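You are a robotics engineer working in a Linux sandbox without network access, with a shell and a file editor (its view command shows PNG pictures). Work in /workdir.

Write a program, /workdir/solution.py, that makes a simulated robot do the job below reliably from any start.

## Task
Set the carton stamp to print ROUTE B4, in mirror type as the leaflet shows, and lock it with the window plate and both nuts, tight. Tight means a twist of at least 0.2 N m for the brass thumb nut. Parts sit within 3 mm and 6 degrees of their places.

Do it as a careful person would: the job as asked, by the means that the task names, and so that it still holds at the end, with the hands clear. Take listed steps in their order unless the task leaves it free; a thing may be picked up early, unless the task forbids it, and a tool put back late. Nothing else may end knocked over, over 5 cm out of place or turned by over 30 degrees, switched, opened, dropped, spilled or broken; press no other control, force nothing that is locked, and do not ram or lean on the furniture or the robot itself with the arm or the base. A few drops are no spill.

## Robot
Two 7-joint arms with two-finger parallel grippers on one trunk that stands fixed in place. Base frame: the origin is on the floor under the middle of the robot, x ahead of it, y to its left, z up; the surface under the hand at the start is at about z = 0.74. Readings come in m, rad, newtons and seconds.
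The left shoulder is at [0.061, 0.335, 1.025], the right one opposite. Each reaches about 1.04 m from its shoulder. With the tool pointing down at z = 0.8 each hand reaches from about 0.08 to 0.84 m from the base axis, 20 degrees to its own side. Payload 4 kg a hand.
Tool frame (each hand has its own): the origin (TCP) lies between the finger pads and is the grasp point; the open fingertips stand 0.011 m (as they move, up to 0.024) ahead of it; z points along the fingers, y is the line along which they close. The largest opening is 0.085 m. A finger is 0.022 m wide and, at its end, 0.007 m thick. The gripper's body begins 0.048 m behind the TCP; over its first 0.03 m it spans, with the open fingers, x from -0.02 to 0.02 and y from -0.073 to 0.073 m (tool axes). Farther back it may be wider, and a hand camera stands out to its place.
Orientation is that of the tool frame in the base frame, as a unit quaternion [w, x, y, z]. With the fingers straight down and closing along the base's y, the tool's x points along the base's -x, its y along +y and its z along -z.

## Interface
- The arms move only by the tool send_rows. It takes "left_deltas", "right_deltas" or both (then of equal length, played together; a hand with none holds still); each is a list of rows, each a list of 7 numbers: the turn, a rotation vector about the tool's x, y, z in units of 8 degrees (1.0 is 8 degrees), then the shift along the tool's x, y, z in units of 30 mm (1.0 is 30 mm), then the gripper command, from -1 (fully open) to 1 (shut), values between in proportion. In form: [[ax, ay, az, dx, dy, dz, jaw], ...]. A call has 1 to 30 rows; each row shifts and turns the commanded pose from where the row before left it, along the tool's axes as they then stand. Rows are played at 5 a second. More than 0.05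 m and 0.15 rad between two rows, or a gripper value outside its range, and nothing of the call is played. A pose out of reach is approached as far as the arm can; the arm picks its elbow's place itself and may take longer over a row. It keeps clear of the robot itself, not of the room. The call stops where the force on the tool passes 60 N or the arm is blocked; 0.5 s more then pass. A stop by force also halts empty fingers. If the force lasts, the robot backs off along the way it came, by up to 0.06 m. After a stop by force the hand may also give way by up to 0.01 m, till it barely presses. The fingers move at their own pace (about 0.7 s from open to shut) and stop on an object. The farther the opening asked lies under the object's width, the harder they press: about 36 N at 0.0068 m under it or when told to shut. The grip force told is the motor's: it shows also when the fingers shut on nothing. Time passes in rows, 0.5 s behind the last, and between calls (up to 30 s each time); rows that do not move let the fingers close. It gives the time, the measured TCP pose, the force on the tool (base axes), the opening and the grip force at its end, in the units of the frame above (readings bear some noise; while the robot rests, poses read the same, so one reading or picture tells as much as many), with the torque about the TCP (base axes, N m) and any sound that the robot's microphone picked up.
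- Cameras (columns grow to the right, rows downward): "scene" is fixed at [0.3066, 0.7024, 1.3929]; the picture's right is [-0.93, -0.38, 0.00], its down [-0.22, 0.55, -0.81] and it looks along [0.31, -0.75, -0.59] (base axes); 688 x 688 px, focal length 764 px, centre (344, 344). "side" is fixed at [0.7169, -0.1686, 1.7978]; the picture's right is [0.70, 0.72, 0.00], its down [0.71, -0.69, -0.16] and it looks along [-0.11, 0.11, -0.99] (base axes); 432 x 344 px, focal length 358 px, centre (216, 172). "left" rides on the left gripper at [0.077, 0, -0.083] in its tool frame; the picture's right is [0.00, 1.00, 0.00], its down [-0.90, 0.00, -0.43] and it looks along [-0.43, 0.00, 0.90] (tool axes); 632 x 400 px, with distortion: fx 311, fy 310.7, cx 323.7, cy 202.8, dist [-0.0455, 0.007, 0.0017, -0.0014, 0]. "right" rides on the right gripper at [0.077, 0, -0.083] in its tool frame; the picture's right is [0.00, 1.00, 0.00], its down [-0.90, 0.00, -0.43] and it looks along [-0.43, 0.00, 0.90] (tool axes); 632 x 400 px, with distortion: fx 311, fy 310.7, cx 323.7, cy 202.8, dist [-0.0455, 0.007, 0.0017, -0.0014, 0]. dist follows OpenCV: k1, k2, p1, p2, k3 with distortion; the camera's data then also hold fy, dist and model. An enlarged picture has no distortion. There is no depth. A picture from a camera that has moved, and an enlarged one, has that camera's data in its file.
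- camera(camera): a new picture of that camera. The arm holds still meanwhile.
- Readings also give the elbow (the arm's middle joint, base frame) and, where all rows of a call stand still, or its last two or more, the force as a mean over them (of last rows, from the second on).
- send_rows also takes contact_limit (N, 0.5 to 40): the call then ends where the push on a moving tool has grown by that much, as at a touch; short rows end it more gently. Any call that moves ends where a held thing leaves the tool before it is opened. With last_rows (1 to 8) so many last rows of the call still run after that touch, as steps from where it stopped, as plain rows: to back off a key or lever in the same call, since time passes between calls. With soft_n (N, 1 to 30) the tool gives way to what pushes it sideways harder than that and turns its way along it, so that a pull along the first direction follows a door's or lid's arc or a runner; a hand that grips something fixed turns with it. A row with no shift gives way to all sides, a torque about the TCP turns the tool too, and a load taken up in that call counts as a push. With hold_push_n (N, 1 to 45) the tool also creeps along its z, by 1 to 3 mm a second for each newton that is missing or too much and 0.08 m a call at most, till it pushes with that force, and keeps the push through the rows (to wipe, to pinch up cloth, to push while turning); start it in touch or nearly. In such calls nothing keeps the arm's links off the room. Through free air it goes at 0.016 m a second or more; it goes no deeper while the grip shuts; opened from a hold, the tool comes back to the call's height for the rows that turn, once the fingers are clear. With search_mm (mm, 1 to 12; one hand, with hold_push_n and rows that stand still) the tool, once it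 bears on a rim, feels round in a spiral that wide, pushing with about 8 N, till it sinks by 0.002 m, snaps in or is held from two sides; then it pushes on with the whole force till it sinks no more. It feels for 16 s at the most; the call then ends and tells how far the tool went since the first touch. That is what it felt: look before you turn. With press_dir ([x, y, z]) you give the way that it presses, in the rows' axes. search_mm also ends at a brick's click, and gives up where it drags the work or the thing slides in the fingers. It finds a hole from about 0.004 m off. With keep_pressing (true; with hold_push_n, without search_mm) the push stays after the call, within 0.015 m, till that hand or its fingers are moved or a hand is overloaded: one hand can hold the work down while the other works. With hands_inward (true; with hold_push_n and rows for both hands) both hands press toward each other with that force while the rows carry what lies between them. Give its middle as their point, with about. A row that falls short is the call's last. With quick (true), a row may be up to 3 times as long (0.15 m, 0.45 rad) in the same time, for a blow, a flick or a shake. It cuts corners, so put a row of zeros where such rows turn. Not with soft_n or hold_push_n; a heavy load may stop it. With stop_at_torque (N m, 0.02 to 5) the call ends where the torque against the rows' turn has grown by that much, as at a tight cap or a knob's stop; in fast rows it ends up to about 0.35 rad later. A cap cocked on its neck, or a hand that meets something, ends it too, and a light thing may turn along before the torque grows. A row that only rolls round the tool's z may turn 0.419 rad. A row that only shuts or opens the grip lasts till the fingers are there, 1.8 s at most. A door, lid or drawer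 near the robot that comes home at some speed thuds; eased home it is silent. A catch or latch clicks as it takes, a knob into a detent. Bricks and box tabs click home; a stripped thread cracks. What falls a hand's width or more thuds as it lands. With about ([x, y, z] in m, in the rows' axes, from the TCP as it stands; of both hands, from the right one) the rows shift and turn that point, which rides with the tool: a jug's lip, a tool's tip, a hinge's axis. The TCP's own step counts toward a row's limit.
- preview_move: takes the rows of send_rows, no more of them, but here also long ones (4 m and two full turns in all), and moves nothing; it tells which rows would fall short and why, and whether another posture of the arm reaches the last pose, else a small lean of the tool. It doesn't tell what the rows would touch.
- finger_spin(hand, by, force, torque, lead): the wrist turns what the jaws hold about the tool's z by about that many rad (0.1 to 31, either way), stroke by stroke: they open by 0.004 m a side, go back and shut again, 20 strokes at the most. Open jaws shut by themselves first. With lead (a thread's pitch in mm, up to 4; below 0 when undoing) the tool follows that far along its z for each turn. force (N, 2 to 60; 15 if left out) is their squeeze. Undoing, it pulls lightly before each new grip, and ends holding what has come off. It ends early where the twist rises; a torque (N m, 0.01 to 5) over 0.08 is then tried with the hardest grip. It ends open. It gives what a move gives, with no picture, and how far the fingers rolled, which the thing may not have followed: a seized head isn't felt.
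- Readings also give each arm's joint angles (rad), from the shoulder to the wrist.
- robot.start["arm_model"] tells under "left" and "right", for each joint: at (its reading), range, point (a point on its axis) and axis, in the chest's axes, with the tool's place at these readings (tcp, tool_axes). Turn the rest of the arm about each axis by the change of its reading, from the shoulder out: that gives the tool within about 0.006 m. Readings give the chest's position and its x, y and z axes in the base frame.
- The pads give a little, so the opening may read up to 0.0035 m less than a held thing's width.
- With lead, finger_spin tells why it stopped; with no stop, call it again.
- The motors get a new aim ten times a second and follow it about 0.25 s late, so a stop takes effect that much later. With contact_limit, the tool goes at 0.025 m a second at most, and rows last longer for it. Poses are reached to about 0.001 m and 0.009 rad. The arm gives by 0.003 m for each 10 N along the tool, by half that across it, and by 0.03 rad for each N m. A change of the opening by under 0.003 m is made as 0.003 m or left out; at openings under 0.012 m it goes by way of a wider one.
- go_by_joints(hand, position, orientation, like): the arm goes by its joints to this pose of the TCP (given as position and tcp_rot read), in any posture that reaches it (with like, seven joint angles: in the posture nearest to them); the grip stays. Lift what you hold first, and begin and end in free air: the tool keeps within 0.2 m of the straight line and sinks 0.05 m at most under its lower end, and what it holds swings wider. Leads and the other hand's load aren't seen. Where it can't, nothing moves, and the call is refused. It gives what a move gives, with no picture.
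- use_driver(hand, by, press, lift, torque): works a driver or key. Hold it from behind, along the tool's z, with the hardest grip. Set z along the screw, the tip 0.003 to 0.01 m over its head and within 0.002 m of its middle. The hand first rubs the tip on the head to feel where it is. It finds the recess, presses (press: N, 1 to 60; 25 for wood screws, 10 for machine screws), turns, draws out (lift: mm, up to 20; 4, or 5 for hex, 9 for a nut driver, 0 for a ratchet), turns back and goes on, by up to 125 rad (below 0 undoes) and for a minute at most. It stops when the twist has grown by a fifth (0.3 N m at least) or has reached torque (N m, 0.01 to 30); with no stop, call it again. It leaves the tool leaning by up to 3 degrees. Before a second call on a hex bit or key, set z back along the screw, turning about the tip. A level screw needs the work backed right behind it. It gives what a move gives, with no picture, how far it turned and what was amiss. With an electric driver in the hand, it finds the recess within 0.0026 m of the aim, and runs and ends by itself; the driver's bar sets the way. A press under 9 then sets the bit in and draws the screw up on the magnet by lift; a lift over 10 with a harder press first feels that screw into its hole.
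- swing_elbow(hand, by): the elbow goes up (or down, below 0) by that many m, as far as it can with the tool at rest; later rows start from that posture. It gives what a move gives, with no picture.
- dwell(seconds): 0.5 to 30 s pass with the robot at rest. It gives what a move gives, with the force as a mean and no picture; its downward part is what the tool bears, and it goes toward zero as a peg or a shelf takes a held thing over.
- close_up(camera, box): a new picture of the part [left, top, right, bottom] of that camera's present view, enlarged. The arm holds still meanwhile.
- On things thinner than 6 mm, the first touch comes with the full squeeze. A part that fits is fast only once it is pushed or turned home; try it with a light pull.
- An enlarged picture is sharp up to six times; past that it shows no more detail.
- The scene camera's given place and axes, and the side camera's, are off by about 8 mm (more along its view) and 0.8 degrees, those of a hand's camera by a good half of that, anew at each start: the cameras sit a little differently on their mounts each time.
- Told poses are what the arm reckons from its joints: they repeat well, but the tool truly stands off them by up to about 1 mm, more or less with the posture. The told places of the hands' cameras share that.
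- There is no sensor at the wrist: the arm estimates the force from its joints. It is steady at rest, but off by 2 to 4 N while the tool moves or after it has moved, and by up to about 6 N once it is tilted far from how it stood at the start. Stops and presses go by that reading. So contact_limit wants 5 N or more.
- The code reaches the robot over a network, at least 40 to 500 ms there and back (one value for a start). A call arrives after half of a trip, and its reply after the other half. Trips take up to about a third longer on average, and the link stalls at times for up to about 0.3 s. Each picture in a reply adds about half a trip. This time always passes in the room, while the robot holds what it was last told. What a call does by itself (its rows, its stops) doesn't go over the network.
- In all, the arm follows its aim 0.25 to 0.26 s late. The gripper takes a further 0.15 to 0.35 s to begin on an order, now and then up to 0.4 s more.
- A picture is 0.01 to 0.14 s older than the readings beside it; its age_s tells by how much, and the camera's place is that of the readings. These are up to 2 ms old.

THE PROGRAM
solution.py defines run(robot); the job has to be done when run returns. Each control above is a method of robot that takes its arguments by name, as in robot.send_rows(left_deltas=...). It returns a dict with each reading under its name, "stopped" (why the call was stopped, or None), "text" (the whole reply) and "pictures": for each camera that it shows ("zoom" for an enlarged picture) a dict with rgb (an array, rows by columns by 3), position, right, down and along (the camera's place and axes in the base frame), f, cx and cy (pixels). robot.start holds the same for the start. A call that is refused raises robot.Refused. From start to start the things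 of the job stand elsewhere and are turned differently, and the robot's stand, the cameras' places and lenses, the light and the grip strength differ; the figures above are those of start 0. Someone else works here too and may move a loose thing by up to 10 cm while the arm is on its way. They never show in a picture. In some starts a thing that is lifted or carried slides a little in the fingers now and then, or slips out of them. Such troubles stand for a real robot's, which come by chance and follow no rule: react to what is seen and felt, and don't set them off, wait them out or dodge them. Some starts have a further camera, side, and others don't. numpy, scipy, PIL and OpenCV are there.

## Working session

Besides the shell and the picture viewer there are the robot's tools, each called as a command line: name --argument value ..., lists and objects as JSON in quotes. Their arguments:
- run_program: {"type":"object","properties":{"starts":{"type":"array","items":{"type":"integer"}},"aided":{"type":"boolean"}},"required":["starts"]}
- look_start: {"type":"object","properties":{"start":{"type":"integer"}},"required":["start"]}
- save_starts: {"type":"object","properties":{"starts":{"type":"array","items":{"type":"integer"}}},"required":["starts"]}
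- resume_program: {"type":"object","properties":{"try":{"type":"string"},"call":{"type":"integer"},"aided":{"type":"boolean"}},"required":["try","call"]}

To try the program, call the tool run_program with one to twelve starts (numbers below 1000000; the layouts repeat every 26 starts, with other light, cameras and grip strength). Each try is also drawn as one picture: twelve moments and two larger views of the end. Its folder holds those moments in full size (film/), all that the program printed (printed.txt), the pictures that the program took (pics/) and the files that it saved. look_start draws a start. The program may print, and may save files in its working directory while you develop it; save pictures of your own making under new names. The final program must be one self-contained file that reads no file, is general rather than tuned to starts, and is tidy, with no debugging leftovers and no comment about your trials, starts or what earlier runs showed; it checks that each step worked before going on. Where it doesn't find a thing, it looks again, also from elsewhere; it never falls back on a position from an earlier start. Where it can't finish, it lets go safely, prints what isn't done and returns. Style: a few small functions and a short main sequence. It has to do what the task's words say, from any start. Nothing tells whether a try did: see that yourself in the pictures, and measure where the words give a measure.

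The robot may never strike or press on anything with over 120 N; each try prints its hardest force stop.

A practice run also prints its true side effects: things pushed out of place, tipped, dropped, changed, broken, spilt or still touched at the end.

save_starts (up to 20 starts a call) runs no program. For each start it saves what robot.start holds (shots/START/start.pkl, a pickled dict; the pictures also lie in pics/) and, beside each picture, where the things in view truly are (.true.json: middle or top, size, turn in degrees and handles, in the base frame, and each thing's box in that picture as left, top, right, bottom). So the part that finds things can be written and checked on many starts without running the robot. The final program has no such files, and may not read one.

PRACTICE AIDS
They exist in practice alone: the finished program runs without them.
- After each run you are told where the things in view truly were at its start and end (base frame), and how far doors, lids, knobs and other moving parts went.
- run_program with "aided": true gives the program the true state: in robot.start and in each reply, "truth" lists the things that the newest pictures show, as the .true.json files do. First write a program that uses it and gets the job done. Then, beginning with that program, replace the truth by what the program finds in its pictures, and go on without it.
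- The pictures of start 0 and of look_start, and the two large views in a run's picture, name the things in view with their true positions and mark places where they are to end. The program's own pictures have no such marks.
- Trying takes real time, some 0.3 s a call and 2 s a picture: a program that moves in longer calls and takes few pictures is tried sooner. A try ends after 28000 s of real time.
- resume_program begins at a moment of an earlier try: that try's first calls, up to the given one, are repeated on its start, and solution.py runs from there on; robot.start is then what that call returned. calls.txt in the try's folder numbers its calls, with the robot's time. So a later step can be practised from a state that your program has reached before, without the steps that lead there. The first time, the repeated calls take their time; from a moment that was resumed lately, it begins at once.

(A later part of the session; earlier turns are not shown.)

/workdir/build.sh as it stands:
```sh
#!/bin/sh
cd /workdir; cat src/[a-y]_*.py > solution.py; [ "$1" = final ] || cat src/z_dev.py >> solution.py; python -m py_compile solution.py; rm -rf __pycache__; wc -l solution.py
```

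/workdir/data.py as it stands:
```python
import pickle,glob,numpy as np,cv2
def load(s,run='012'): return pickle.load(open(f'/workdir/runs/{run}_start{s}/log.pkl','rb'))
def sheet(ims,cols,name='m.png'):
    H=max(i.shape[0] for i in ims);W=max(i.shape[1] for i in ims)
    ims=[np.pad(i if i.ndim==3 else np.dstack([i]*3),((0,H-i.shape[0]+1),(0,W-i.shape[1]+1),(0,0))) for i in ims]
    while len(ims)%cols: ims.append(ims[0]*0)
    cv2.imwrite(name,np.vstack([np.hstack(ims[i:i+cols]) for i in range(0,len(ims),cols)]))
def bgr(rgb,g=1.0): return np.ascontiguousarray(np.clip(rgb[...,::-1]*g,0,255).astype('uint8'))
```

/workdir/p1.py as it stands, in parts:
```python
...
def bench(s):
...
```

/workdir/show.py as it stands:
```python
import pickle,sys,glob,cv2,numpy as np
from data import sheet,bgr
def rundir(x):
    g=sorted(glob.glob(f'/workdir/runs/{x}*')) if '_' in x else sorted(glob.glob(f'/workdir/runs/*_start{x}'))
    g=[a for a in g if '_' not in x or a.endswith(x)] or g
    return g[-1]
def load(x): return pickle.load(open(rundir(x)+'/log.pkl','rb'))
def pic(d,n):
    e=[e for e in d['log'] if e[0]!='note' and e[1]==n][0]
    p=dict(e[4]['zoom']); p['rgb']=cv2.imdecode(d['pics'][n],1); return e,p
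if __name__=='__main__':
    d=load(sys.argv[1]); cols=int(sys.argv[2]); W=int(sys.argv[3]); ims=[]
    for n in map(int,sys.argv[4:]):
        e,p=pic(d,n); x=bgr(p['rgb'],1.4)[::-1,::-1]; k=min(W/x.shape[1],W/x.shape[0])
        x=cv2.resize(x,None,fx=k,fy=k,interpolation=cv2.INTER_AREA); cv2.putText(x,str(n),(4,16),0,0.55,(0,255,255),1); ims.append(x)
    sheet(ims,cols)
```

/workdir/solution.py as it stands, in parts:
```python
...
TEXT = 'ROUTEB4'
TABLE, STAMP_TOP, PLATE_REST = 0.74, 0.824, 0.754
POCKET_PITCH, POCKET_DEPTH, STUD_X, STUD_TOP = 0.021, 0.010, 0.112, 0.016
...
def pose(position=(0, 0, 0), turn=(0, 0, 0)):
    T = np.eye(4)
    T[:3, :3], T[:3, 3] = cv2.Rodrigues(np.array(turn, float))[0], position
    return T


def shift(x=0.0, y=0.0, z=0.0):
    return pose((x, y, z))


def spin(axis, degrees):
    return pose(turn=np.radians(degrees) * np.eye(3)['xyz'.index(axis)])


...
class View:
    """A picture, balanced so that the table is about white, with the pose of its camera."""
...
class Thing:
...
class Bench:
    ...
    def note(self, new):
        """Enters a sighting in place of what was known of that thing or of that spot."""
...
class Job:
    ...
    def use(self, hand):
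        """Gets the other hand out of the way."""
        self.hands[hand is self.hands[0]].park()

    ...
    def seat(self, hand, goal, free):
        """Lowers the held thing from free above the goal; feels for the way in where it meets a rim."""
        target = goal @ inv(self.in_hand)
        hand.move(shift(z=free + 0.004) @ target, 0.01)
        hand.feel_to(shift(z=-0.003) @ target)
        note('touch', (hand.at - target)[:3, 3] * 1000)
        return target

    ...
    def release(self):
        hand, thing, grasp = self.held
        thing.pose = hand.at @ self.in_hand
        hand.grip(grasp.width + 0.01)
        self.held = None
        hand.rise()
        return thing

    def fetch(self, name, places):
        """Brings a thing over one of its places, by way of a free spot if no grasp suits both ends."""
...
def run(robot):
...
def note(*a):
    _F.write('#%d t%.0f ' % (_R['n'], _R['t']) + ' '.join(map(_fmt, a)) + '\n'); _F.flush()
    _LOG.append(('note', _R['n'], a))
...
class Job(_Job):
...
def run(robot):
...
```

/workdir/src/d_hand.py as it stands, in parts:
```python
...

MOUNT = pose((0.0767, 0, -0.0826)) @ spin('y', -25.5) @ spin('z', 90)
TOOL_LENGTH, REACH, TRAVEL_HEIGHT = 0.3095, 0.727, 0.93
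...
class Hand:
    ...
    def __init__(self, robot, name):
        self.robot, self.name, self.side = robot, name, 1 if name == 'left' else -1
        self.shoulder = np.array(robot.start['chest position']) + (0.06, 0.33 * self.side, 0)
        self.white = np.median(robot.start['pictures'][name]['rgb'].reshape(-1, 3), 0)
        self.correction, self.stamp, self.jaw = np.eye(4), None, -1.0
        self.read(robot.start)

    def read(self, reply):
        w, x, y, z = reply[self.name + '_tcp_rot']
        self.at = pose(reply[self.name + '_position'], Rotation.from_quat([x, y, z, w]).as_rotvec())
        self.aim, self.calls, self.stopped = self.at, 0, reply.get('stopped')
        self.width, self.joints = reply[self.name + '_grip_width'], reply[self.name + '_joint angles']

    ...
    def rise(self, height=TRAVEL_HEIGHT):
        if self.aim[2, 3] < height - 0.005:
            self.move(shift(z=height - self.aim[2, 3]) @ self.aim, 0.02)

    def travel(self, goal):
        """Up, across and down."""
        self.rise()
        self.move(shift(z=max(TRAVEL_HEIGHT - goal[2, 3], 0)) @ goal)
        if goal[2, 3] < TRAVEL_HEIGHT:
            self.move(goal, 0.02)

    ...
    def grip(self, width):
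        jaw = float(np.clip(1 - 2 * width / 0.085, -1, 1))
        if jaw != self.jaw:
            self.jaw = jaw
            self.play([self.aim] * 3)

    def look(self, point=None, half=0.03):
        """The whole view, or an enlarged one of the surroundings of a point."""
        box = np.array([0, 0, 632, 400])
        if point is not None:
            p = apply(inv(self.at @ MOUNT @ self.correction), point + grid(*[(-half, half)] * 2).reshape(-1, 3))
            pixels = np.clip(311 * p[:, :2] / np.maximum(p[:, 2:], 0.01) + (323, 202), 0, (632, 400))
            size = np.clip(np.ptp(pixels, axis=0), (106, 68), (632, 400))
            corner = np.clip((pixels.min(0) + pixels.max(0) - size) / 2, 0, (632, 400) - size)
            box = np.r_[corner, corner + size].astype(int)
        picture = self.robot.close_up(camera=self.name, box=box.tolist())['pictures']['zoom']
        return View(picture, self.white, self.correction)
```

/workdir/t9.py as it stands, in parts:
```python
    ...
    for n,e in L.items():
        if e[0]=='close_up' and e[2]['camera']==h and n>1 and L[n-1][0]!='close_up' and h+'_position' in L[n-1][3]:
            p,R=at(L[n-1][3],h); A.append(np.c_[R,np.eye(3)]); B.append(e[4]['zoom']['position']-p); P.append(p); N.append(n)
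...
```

View /workdir/m.png

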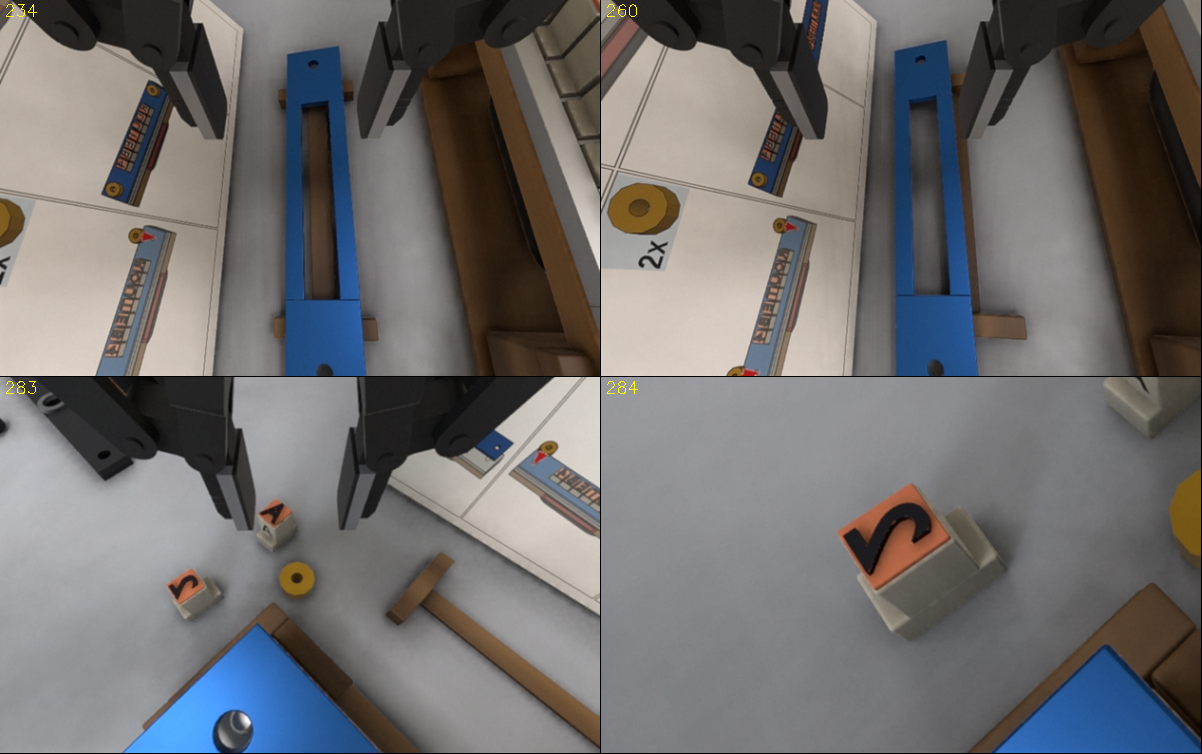

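```bash
cd /workdir && grep -c gone runs/014_start*/dev.txt; python - <<'EOF'
from show import *
ims=[]
for s,a,b in (('0',226,236),('4',218,228),('4',260,271)):
    d=load(s); ns=[e[1] for e in d['log'] if e[0]=='close_up' and a<=e[1]<=b]; print(ns)
    e=[e for e in d['log'] if e[0]=='close_up' and e[1]==ns[0]][0]
    print([t for t in e[3]['truth'] if 'four' in t['name'] or 'brass' in t['name']])
    for n in (ns[0],ns[3],ns[5]):
        e,p=pic(d,n); x=bgr(p['rgb'],1.4)[::-1,::-1]; k=min(420/x.shape[1],300/x.shape[0]); x=cv2.resize(x,None,fx=k,fy=k,interpolation=cv2.INTER_AREA); cv2.putText(x,str(n),(4,16),0,0.55,(0,255,255),1); ims.append(x)
sheet(ims,3)
EOF
```

```text
runs/014_start0/dev.txt:0
runs/014_start1/dev.txt:0
runs/014_start2/dev.txt:0
runs/014_start3/dev.txt:0
runs/014_start4/dev.txt:0
runs/014_start5/dev.txt:0
[229, 230, 232, 233, 235, 236]
[{'name': 'figure four block', 'centre': [0.562, 0.024, 0.749], 'size': [0.018, 0.03, 0.036], 'yaw': -106.0, 'tilt': 90, 'foot_top_z': [0.74, 0.758]}, {'name': 'brass thumb nut', 'centre': [0.496, 0.164, 0.746], 'size': [0.026, 0.026, 0.013], 'yaw': -94.0, 'tilt': 0, 'foot_top_z': [0.74, 0.753]}, {'name': 'brass thumb nut', 'centre': [0.499, -0.194, 0.746], 'size': [0.026, 0.026, 0.013], 'yaw': 141.0, 'tilt': 0, 'foot_top_z': [0.74, 0.753]}]
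[221, 222, 224, 225, 227, 228]
[{'name': 'figure four block', 'centre': [0.483, -0.098, 0.749], 'size': [0.018, 0.03, 0.036], 'yaw': -63.0, 'tilt': 90, 'foot_top_z': [0.74, 0.758]}, {'name': 'brass thumb nut', 'centre': [0.64, 0.024, 0.746], 'size': [0.026, 0.026, 0.013], 'yaw': 112.0, 'tilt': 0, 'foot_top_z': [0.74, 0.753]}, {'name': 'brass thumb nut', 'centre': [0.783, 0.214, 0.746], 'size': [0.026, 0.026, 0.013], 'yaw': -52.0, 'tilt': 0, 'foot_top_z': [0.74, 0.753]}]
[264, 265, 267, 268, 270, 271]
[]
```

View /workdir/m.png

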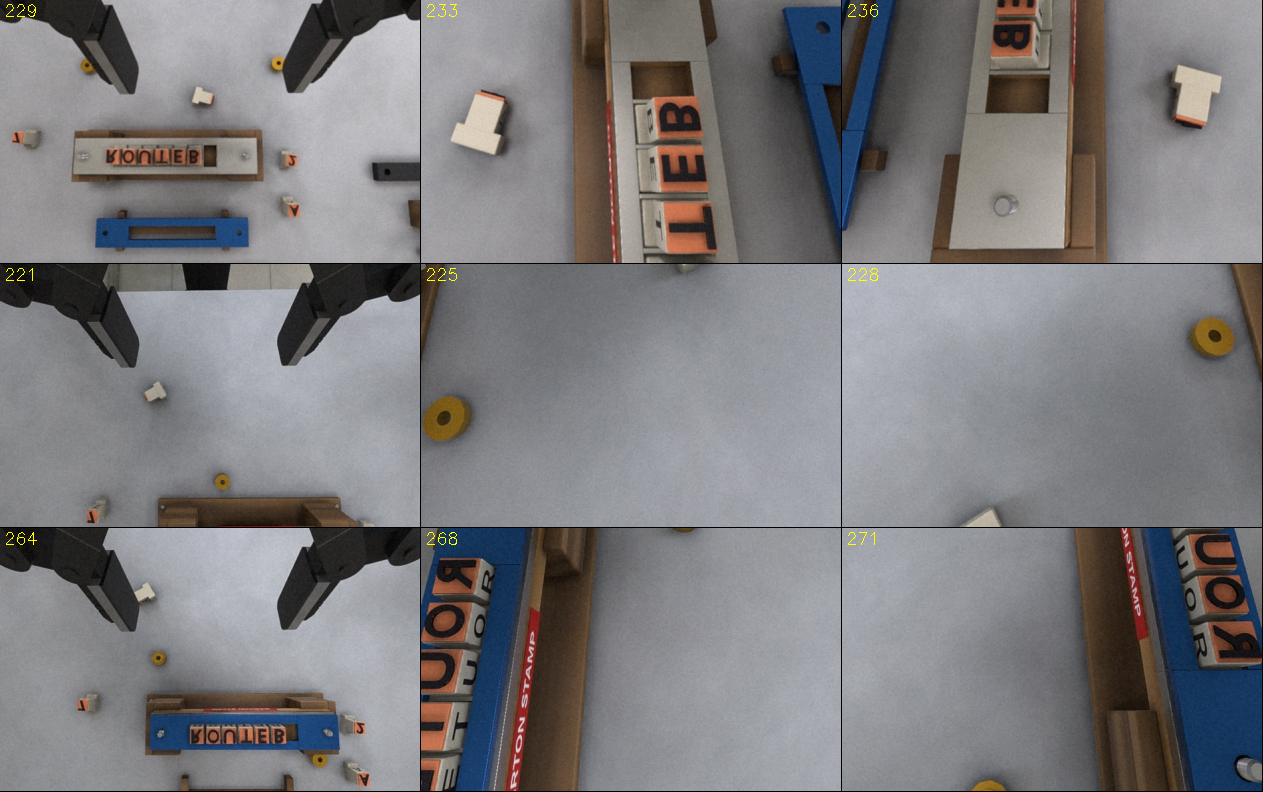

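```bash
cd /workdir && cat > t10.py <<'EOF'
from show import *
import sys
from scipy.spatial.transform import Rotation
np.set_printoptions(precision=1,suppress=True,linewidth=150)
NAME={'R':'letter r','O':'letter o','U':'letter u','T':'letter t','E':'letter e','B':'letter b','4':'figure four','plate':'window','nut':'brass'}
for s in sys.argv[1:]:
  d=load(s); L={e[1]:e for e in d['log'] if e[0]!='note'}; ref=None; out=[]
  for e in d['log']:
    if e[0]=='note' and e[2][0]=='hold':
        n=e[1]; tag,name=e[2][1:3]; h=L[n][2]['camera']; r=L[n-1][3]
        w,x,y,z=r[h+'_tcp_rot']; R=Rotation.from_quat([x,y,z,w]).as_matrix(); p=L[n][4]['zoom']['position']-R@[0.0769,0,-0.0829]
        ts=[t for t in L[n][3].get('truth',[]) if t['name'].startswith(NAME[name])]
        if not ts: continue
        t=min(ts,key=lambda t:np.linalg.norm(t['centre']-p)); v=(t['centre']-p)@R*1000
        if tag=='grip': ref=v
        elif abs(v-ref).max()>1.6 or t['tilt']>1: out.append(f"{name}#{n} {tag} {v-ref} tilt {t['tilt']}")
  print(s,out)
EOF
python t10.py 0 1 2 3 4 5
```

```text
0 ['R#98 over [ 2.2 -2.7 -0.2] tilt 0', 'O#124 over [-0.  -0.9  4.4] tilt 1', 'T#166 over [2.1 0.1 0.5] tilt 0', 'B#208 over [ 3.2 -0.1 -0.6] tilt 0', '4#225 lift [ 0.1 -0.3  2.7] tilt 0', 'plate#247 lift [ 0.7 -0.3 -0. ] tilt 3']
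1 ['R#96 over [ 0.3  0.2 -0. ] tilt 2', 'U#137 lift [ 0.8  0.5 -0.5] tilt 3', 'E#180 lift [ 0.3 -0.7  0.4] tilt 2', 'plate#242 lift [0.1 0.2 0.4] tilt 3', 'nut#268 over [0.3 0.1 0.5] tilt 2']
2 ['O#120 lift [ 0.3  0.  -0.1] tilt 5', 'O#123 over [-2.5  1.8 -0.3] tilt 1', 'U#144 over [ 2.1 -1.1  0.3] tilt 0', 'T#164 over [-1.7  1.7  0.6] tilt 0', '4#225 lift [-0.2  0.9 -0.3] tilt 4', 'plate#244 lift [ 0.4 -0.6  0.1] tilt 4']
3 ['R#93 lift [ 0.3 -0.2 -0.6] tilt 3', 'B#200 lift [-0.1  0.2  0.5] tilt 3', 'B#203 over [ 2.5 -0.4  1.2] tilt 0', '4#224 over [-2.4 -2.   0.4] tilt 0']
4 ['T#159 over [-1.7  2.   0.3] tilt 0', 'plate#239 lift [ 0.1 -0.2  0. ] tilt 2']
5 ['O#130 over [-0.2  1.7 -0.5] tilt 0', 'U#152 over [ 1.7 -0.9 -0.2] tilt 0', 'T#175 over [ 1.7 -0.6  0.1] tilt 0', '4#238 over [ 1.9 -1.4  0.4] tilt 0', 'plate#254 lift [ 0.4 -0.5 -0.3] tilt 4']
```

```bash
cd /workdir && python - <<'EOF'
p='src/d_hand.py'; s=open(p).read()
s=s.replace("MOUNT = pose((0.0767, 0, -0.0826))","MOUNT = pose((0.0769, 0, -0.0829))")
s=s.replace("""        self.correction, self.stamp, self.jaw = np.eye(4), None, -1.0
""","""        self.correction, self.stamp, self.jaw = np.eye(4), None, -1.0
        self.offset, self.looks = np.zeros(3), 0
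""")
s=s.replace("""self.at = pose(reply[self.name + '_position'], Rot""","""self.at = pose(reply[self.name + '_position'] + self.offset, Rot""")
s=s.replace("""['pictures']['zoom']
        return View""","""['pictures']['zoom']
        # The tool's readings stand a little off the camera's; they are brought in line with those.
        self.looks += 1
        off = (picture['position'] - (self.at @ MOUNT)[:3, 3]) / min(self.looks, 10)
        self.offset, self.at, self.aim = self.offset + off, pose(off) @ self.at, pose(off) @ self.aim
        return View""")
open(p,'w').write(s)
EOF
cat > mkexp.py <<'EOF'
# usage: mkexp.py run call expfile  -> solution.py that restores the program's state from a log
import sys,subprocess,numpy as np
from show import *
d=load(sys.argv[1]); n=int(sys.argv[2])
subprocess.run('./build.sh',shell=True)
e=[e for e in d['log'] if e[0]!='note' and e[1]<=n and e[3].get('truth')]
truth={}
import re
src='\nCAL='+repr({h:[np.asarray(a).tolist() for a in v[:3]] for h,v in d['cal'].items()})+'\n'
src+='''
def restore(robot):
    robot.start.setdefault('pictures', {})
    for h in CAL: robot.start['pictures'].setdefault(h, {'rgb': np.ones((2, 2, 3))})
    job = Job(robot)
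    for h in job.hands:
        h.white, h.correction, h.stamp = map(np.array, CAL[h.name]); h.jaw = float(np.clip(1 - 2 * h.width / 0.085, -1, 1))
    job.bench.stamp = job.hands[0].stamp
    return job
'''
open('solution.py','a').write(src+open(sys.argv[3]).read()+'\n_run = experiment\n')
EOF
cat > e1.py <<'EOF'
def tr(r, tag):
    t = [x for x in r.get('truth', []) if 'brass' in x['name'] or 'window' in x['name']]
    note(tag, r.get('stopped'), r.get('fingers rolled'), ' | '.join('%s %s yaw %d t%d' % (x['name'][:3], x['foot_top_z'], x['yaw'], x['tilt']) for x in sorted(t, key=lambda x: x['centre'][1])).replace('0.8', ''))
def experiment(robot):
    job = restore(robot); b = job.bench
    b.things.append(Thing('plate', b.stamp @ shift(z=0.002), True))
    for i, c in enumerate(TEXT): b.things.append(Thing(c, b.stamp @ shift((3 - i) * POCKET_PITCH, 0, -0.01), True))
    b.things += [Thing('nut', shift(0.574, 0.011, TABLE)), Thing('nut', shift(0.628, -0.102, TABLE))]
    def spin_(hand, by, torque, lead=1.25):
        r = robot.finger_spin(hand=hand.name, by=by, lead=lead, torque=torque); hand.read(r)
        note('z', hand.at[2, 3] * 1000 - 800, hand.width)
        rr = robot.camera(camera='scene'); r['truth'] = rr.get('truth', []); tr(r, 'spin %g' % by)
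        return r['stopped']
    goals = {}
    for side in (1, -1):
        hand, goal = job.fetch('nut', lambda hand: [hand.stamp @ shift(STUD_X * side, 0, STUD_TOP) @ spin('z', yaw) for yaw in range(0, 360, 30)])
        target = job.seat(hand, goal, 0.002)
        tr(robot.camera(camera='scene'), 'touch')
        for k in range(8):
            if spin_(hand, 12.5, 0.06): break
        if side == 1:
            spin_(hand, -6.3, 1, -1.25)
            first = hand, hand.at
        else:
            spin_(hand, 6, 0.4)
        hand.jaw = 0.1
        thing = job.release(); thing.placed = True
    hand, T = first
    job.use(hand); hand.grip(0.04); hand.travel(T)
    spin_(hand, 12, 0.4)
    spin_(hand, -1, 0.2, -1.25)
    hand.rise()
EOF
python mkexp.py 014_start1 250 e1.py; sed -n 248,252p runs/014_start1/calls.txt
```

```text
972 solution.py
248 447.9 s send_rows
249 449.8 s send_rows
250 451.7 s send_rows
251 452.0 s close_up
252 456.3 s send_rows
```

resume_program --try "014_start1" --call 250 --aided true

```text
start 1: the program ran to its end; ended at 1126 s after 70 calls; force stops 0; side effects: none; picture: runs/015_start1/film.png
truly, at the start (base frame, m): letter r block middle [0.475, 0.241, 0.758], turned -18.0 degrees; letter o block middle [0.447, -0.06, 0.758], turned 121.0 degrees; letter u block middle [0.678, -0.246, 0.758], turned -18.0 degrees; letter t block middle [0.724, 0.359, 0.758], turned -56.0 degrees; letter e block middle [0.719, -0.144, 0.758], turned -32.0 degrees; letter b block middle [0.51, 0.077, 0.758], turned -80.0 degrees; figure four block middle [0.586, -0.249, 0.758], turned 73.0 degrees; window plate middle [0.845, 0.07, 0.757], turned -90.0 degrees; brass thumb nut middle [0.574, 0.011, 0.746], turned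 -83.0 degrees; brass thumb nut middle [0.628, -0.102, 0.746], turned 81.0 degrees; figure seven block middle [0.685, -0.19, 0.758], turned -95.0 degrees; carton stamp middle [0.715, 0.07, 0.795], turned -90.0 degrees
truly, at the end (base frame, m): letter r block middle [0.714, 0.008, 0.832], turned -91.0 degrees; letter o block middle [0.714, 0.028, 0.832], turned -90.0 degrees; letter u block middle [0.715, 0.049, 0.832], turned -89.0 degrees; letter t block middle [0.715, 0.07, 0.832], turned -90.0 degrees; letter e block middle [0.715, 0.092, 0.832], turned -91.0 degrees; letter b block middle [0.715, 0.112, 0.832], turned -91.0 degrees; figure four block middle [0.715, 0.133, 0.832], turned -90.0 degrees; window plate middle [0.714, 0.07, 0.829], turned -90.0 degrees; brass thumb nut middle [0.715, 0.182, 0.838], turned -166.0 degrees; brass thumb nut middle [0.714, -0.042, 0.838], turned 50.0 degrees; carton stamp middle [0.715, 0.07, 0.795], turned -90.0 degrees; figure seven block middle [0.685, -0.19, 0.758], turned -95.0 degrees; leaflet middle [1.006, 0.043, 0.873], turned -89.0 degrees; figure two block middle [0.725, 0.27, 0.758], turned -96.0 degrees; black thumb nut middle [0.625, 0.582, 0.746], turned 90.0 degrees; letter a block middle [0.805, 0.27, 0.758], turned -88.0 degrees
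```

```bash
cd /workdir; cut -c1-260 runs/015_start1/dev.txt | grep -v 'hold\|plan\|gripped'; python - <<'EOF'
from show import *
d=load('015_start1')
for e in d['log']:
    if e[0]=='camera':
        print(e[1],[ (x['name'][:3],x['foot_top_z'],x['yaw'],x['tilt']) for x in sorted(e[3]['truth'],key=lambda x:x['centre'][1]) if ('brass' in x['name'] or 'window' in x['name']) and x['centre'][2]>0.8])
e=[e for e in d['log'] if e[0]=='finger_spin']
for x in e[-3:]: print(x[2],x[3]['text'][:60],'...',x[3]['text'][-260:],x[3]['left_torque'],x[3]['right_torque'])
EOF
```

```text
#20 t486 touch [ 0.   0.1 -0.7]
#21 t486 touch None None bra [39, 52] yaw 22 t0 | bra [0.74, 0.753] yaw -83 t0 | win [26, 32] yaw -90 t0
#22 t541 z 62.61 0.0372
#23 t541 spin 12.5 None 12.5 bra [37, 5] yaw 26 t0 | bra [0.74, 0.753] yaw -83 t0 | win [26, 32] yaw -90 t0
#24 t614 z 61.21 0.0364
#25 t614 spin 12.5 None 12.5 bra [34, 47] yaw 30 t0 | bra [0.74, 0.753] yaw -83 t0 | win [26, 32] yaw -90 t0
#26 t688 z 59.61 0.0372
#27 t688 spin 12.5 None 12.5 bra [32, 45] yaw 34 t0 | bra [0.74, 0.753] yaw -83 t0 | win [25, 33] yaw -90 t0
#28 t731 z 58.81 0.0372
#29 t731 spin 12.5 the twist at the wrist rose to the torque asked for 4.416 bra [31, 44] yaw 128 t0 | bra [0.74, 0.753] yaw -83 t0 | win [24, 38] yaw -90 t2
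#30 t773 z 60.51 0.0372
#31 t773 spin -6.3 None -6.301 bra [32, 45] yaw 130 t0 | bra [0.74, 0.753] yaw -83 t0 | win [26, 32] yaw -90 t0
#50 t809 touch [ 0.5 -0.1 -1. ]
#51 t809 touch None None bra [32, 45] yaw 130 t0 | win [26, 32] yaw -90 t0 | bra [39, 52] yaw -116 t0
#52 t876 z 63.59 0.0384
#53 t876 spin 12.5 None 12.5 bra [32, 45] yaw 130 t0 | win [26, 32] yaw -90 t0 | bra [37, 5] yaw -114 t0
#54 t943 z 61.79 0.0384
#55 t943 spin 12.5 None 12.5 bra [32, 45] yaw 130 t0 | win [26, 32] yaw -90 t0 | bra [34, 47] yaw -120 t0
#56 t1010 z 60.09 0.0367
#57 t1010 spin 12.5 the twist at the wrist rose to the torque asked for 11.19 bra [32, 45] yaw 130 t0 | win [26, 32] yaw -90 t0 | bra [32, 45] yaw -42 t0
#58 t1037 z 59.99 0.0391
#59 t1037 spin 6 the twist at the wrist rose to the torque asked for 1.798 bra [32, 45] yaw 130 t0 | win [25, 32] yaw -90 t0 | bra [31, 44] yaw -165 t0
#66 t1110 z 60.91 0.0367
#67 t1110 spin 12 the twist at the wrist rose to the torque asked for 6.004 bra [32, 45] yaw 48 t0 | win [25, 32] yaw -90 t0 | bra [31, 45] yaw -166 t0
#68 t1123 z 60.91 0.0372
#69 t1123 spin -1 the twist at the wrist rose to the torque asked for -0.035 bra [32, 45] yaw 50 t0 | win [25, 32] yaw -90 t0 | bra [31, 45] yaw -166 t0
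21 [('bra', [0.839, 0.852], 22.0, 0), ('win', [0.826, 0.832], -90.0, 0)]
23 [('bra', [0.837, 0.85], 26.0, 0), ('win', [0.826, 0.832], -90.0, 0)]
25 [('bra', [0.834, 0.847], 30.0, 0), ('win', [0.826, 0.832], -90.0, 0)]
27 [('bra', [0.832, 0.845], 34.0, 0), ('win', [0.825, 0.833], -90.0, 0)]
29 [('bra', [0.831, 0.844], 128.0, 0), ('win', [0.824, 0.838], -90.0, 2)]
31 [('bra', [0.832, 0.845], 130.0, 0), ('win', [0.826, 0.832], -90.0, 0)]
51 [('bra', [0.832, 0.845], 130.0, 0), ('win', [0.826, 0.832], -90.0, 0), ('bra', [0.839, 0.852], -116.0, 0)]
53 [('bra', [0.832, 0.845], 130.0, 0), ('win', [0.826, 0.832], -90.0, 0), ('bra', [0.837, 0.85], -114.0, 0)]
55 [('bra', [0.832, 0.845], 130.0, 0), ('win', [0.826, 0.832], -90.0, 0), ('bra', [0.834, 0.847], -120.0, 0)]
57 [('bra', [0.832, 0.845], 130.0, 0), ('win', [0.826, 0.832], -90.0, 0), ('bra', [0.832, 0.845], -42.0, 0)]
59 [('bra', [0.832, 0.845], 130.0, 0), ('win', [0.825, 0.832], -90.0, 0), ('bra', [0.831, 0.844], -165.0, 0)]
67 [('bra', [0.832, 0.845], 48.0, 0), ('win', [0.825, 0.832], -90.0, 0), ('bra', [0.831, 0.845], -166.0, 0)]
69 [('bra', [0.832, 0.845], 50.0, 0), ('win', [0.825, 0.832], -90.0, 0), ('bra', [0.831, 0.845], -166.0, 0)]
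{'hand': 'left', 'by': 6, 'lead': 1.25, 'torque': 0.4} t: 1036.7
left_position: [0.7143, 0.1822, 0.8599]
left_tcp_r ... , 1.84, 0.063, 1.091, 1.667]
right_elbow: [0.142, -0.369, 1.4359]
chest position: [0.0001, 0.0, 1.025]
chest axes: [[1.0, 0.0, 0.0], [0.0, 1.0, 0.0], [0.0, 0.0, 1.0]]
fingers rolled: 1.798
strokes: 4
stopped: the twist at the wrist rose to the torque asked for [0.17, -0.15, -0.07] [0.01, -0.07, 0.07]
{'hand': 'right', 'by': 12, 'lead': 1.25, 'torque': 0.4} t: 1110.4
left_position: [0.4194, 0.3896, 0.9792]
left_tcp_r ... .389, 0.026, 1.525, -0.052]
right_elbow: [0.4212, -0.176, 1.1771]
chest position: [0.0001, 0.0, 1.025]
chest axes: [[1.0, 0.0, 0.0], [0.0, 1.0, 0.0], [0.0, 0.0, 1.0]]
fingers rolled: 6.004
strokes: 8
stopped: the twist at the wrist rose to the torque asked for [0.18, 0.16, -0.34] [0.03, 0.13, -0.04]
{'hand': 'right', 'by': -1, 'lead': -1.25, 'torque': 0.2} t: 1123.1
left_position: [0.4194, 0.3896, 0.9792]
left_tcp_r ... .396, 0.031, 1.522, 0.028]
right_elbow: [0.4209, -0.177, 1.1781]
chest position: [0.0001, 0.0, 1.025]
chest axes: [[1.0, 0.0, 0.0], [0.0, 1.0, 0.0], [0.0, 0.0, 1.0]]
fingers rolled: -0.035
strokes: 2
stopped: the twist at the wrist rose to the torque asked for [0.19, 0.15, -0.35] [-0.13, -0.14, -0.02]
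```

```bash
cd /workdir && ./build.sh final >/dev/null && cat > t11.py <<'EOF'
from show import *
from solution import *
ims=[]
for s,ns in (('014_start0',(229,233)),('014_start4',(221,264)),('014_start3',(234,19)),('014_start2',(283,19)),('014_start5',(19,34))):
    d=load(s)
    for n in ns:
        if n not in d['pics']: n=min(d['pics'],key=lambda k:abs(k-n))
        e,p=pic(d,n); w,c,st=d['cal'][e[2]['camera']]; v=View(p,w,c)
        rgb=cv2.GaussianBlur(v.rgb,(0,0),1.0); m=rgb.mean(-1)+0.05
        y=((rgb[...,0]+rgb[...,1])/2-rgb[...,2])/m; r=(rgb[...,0]-rgb[...,1])/m
        a=cv2.applyColorMap(np.clip((y+0.05)/0.35*255,0,255).astype('uint8'),cv2.COLORMAP_JET); a[r>0.1]=0
        for x in (bgr(v.rgb*170),a):
            k=min(320/x.shape[1],205/x.shape[0]); ims.append(cv2.resize(x[::-1,::-1],None,fx=k,fy=k,interpolation=cv2.INTER_AREA))
sheet(ims,4)
EOF
python t11.py
```

```text
(no output)
```

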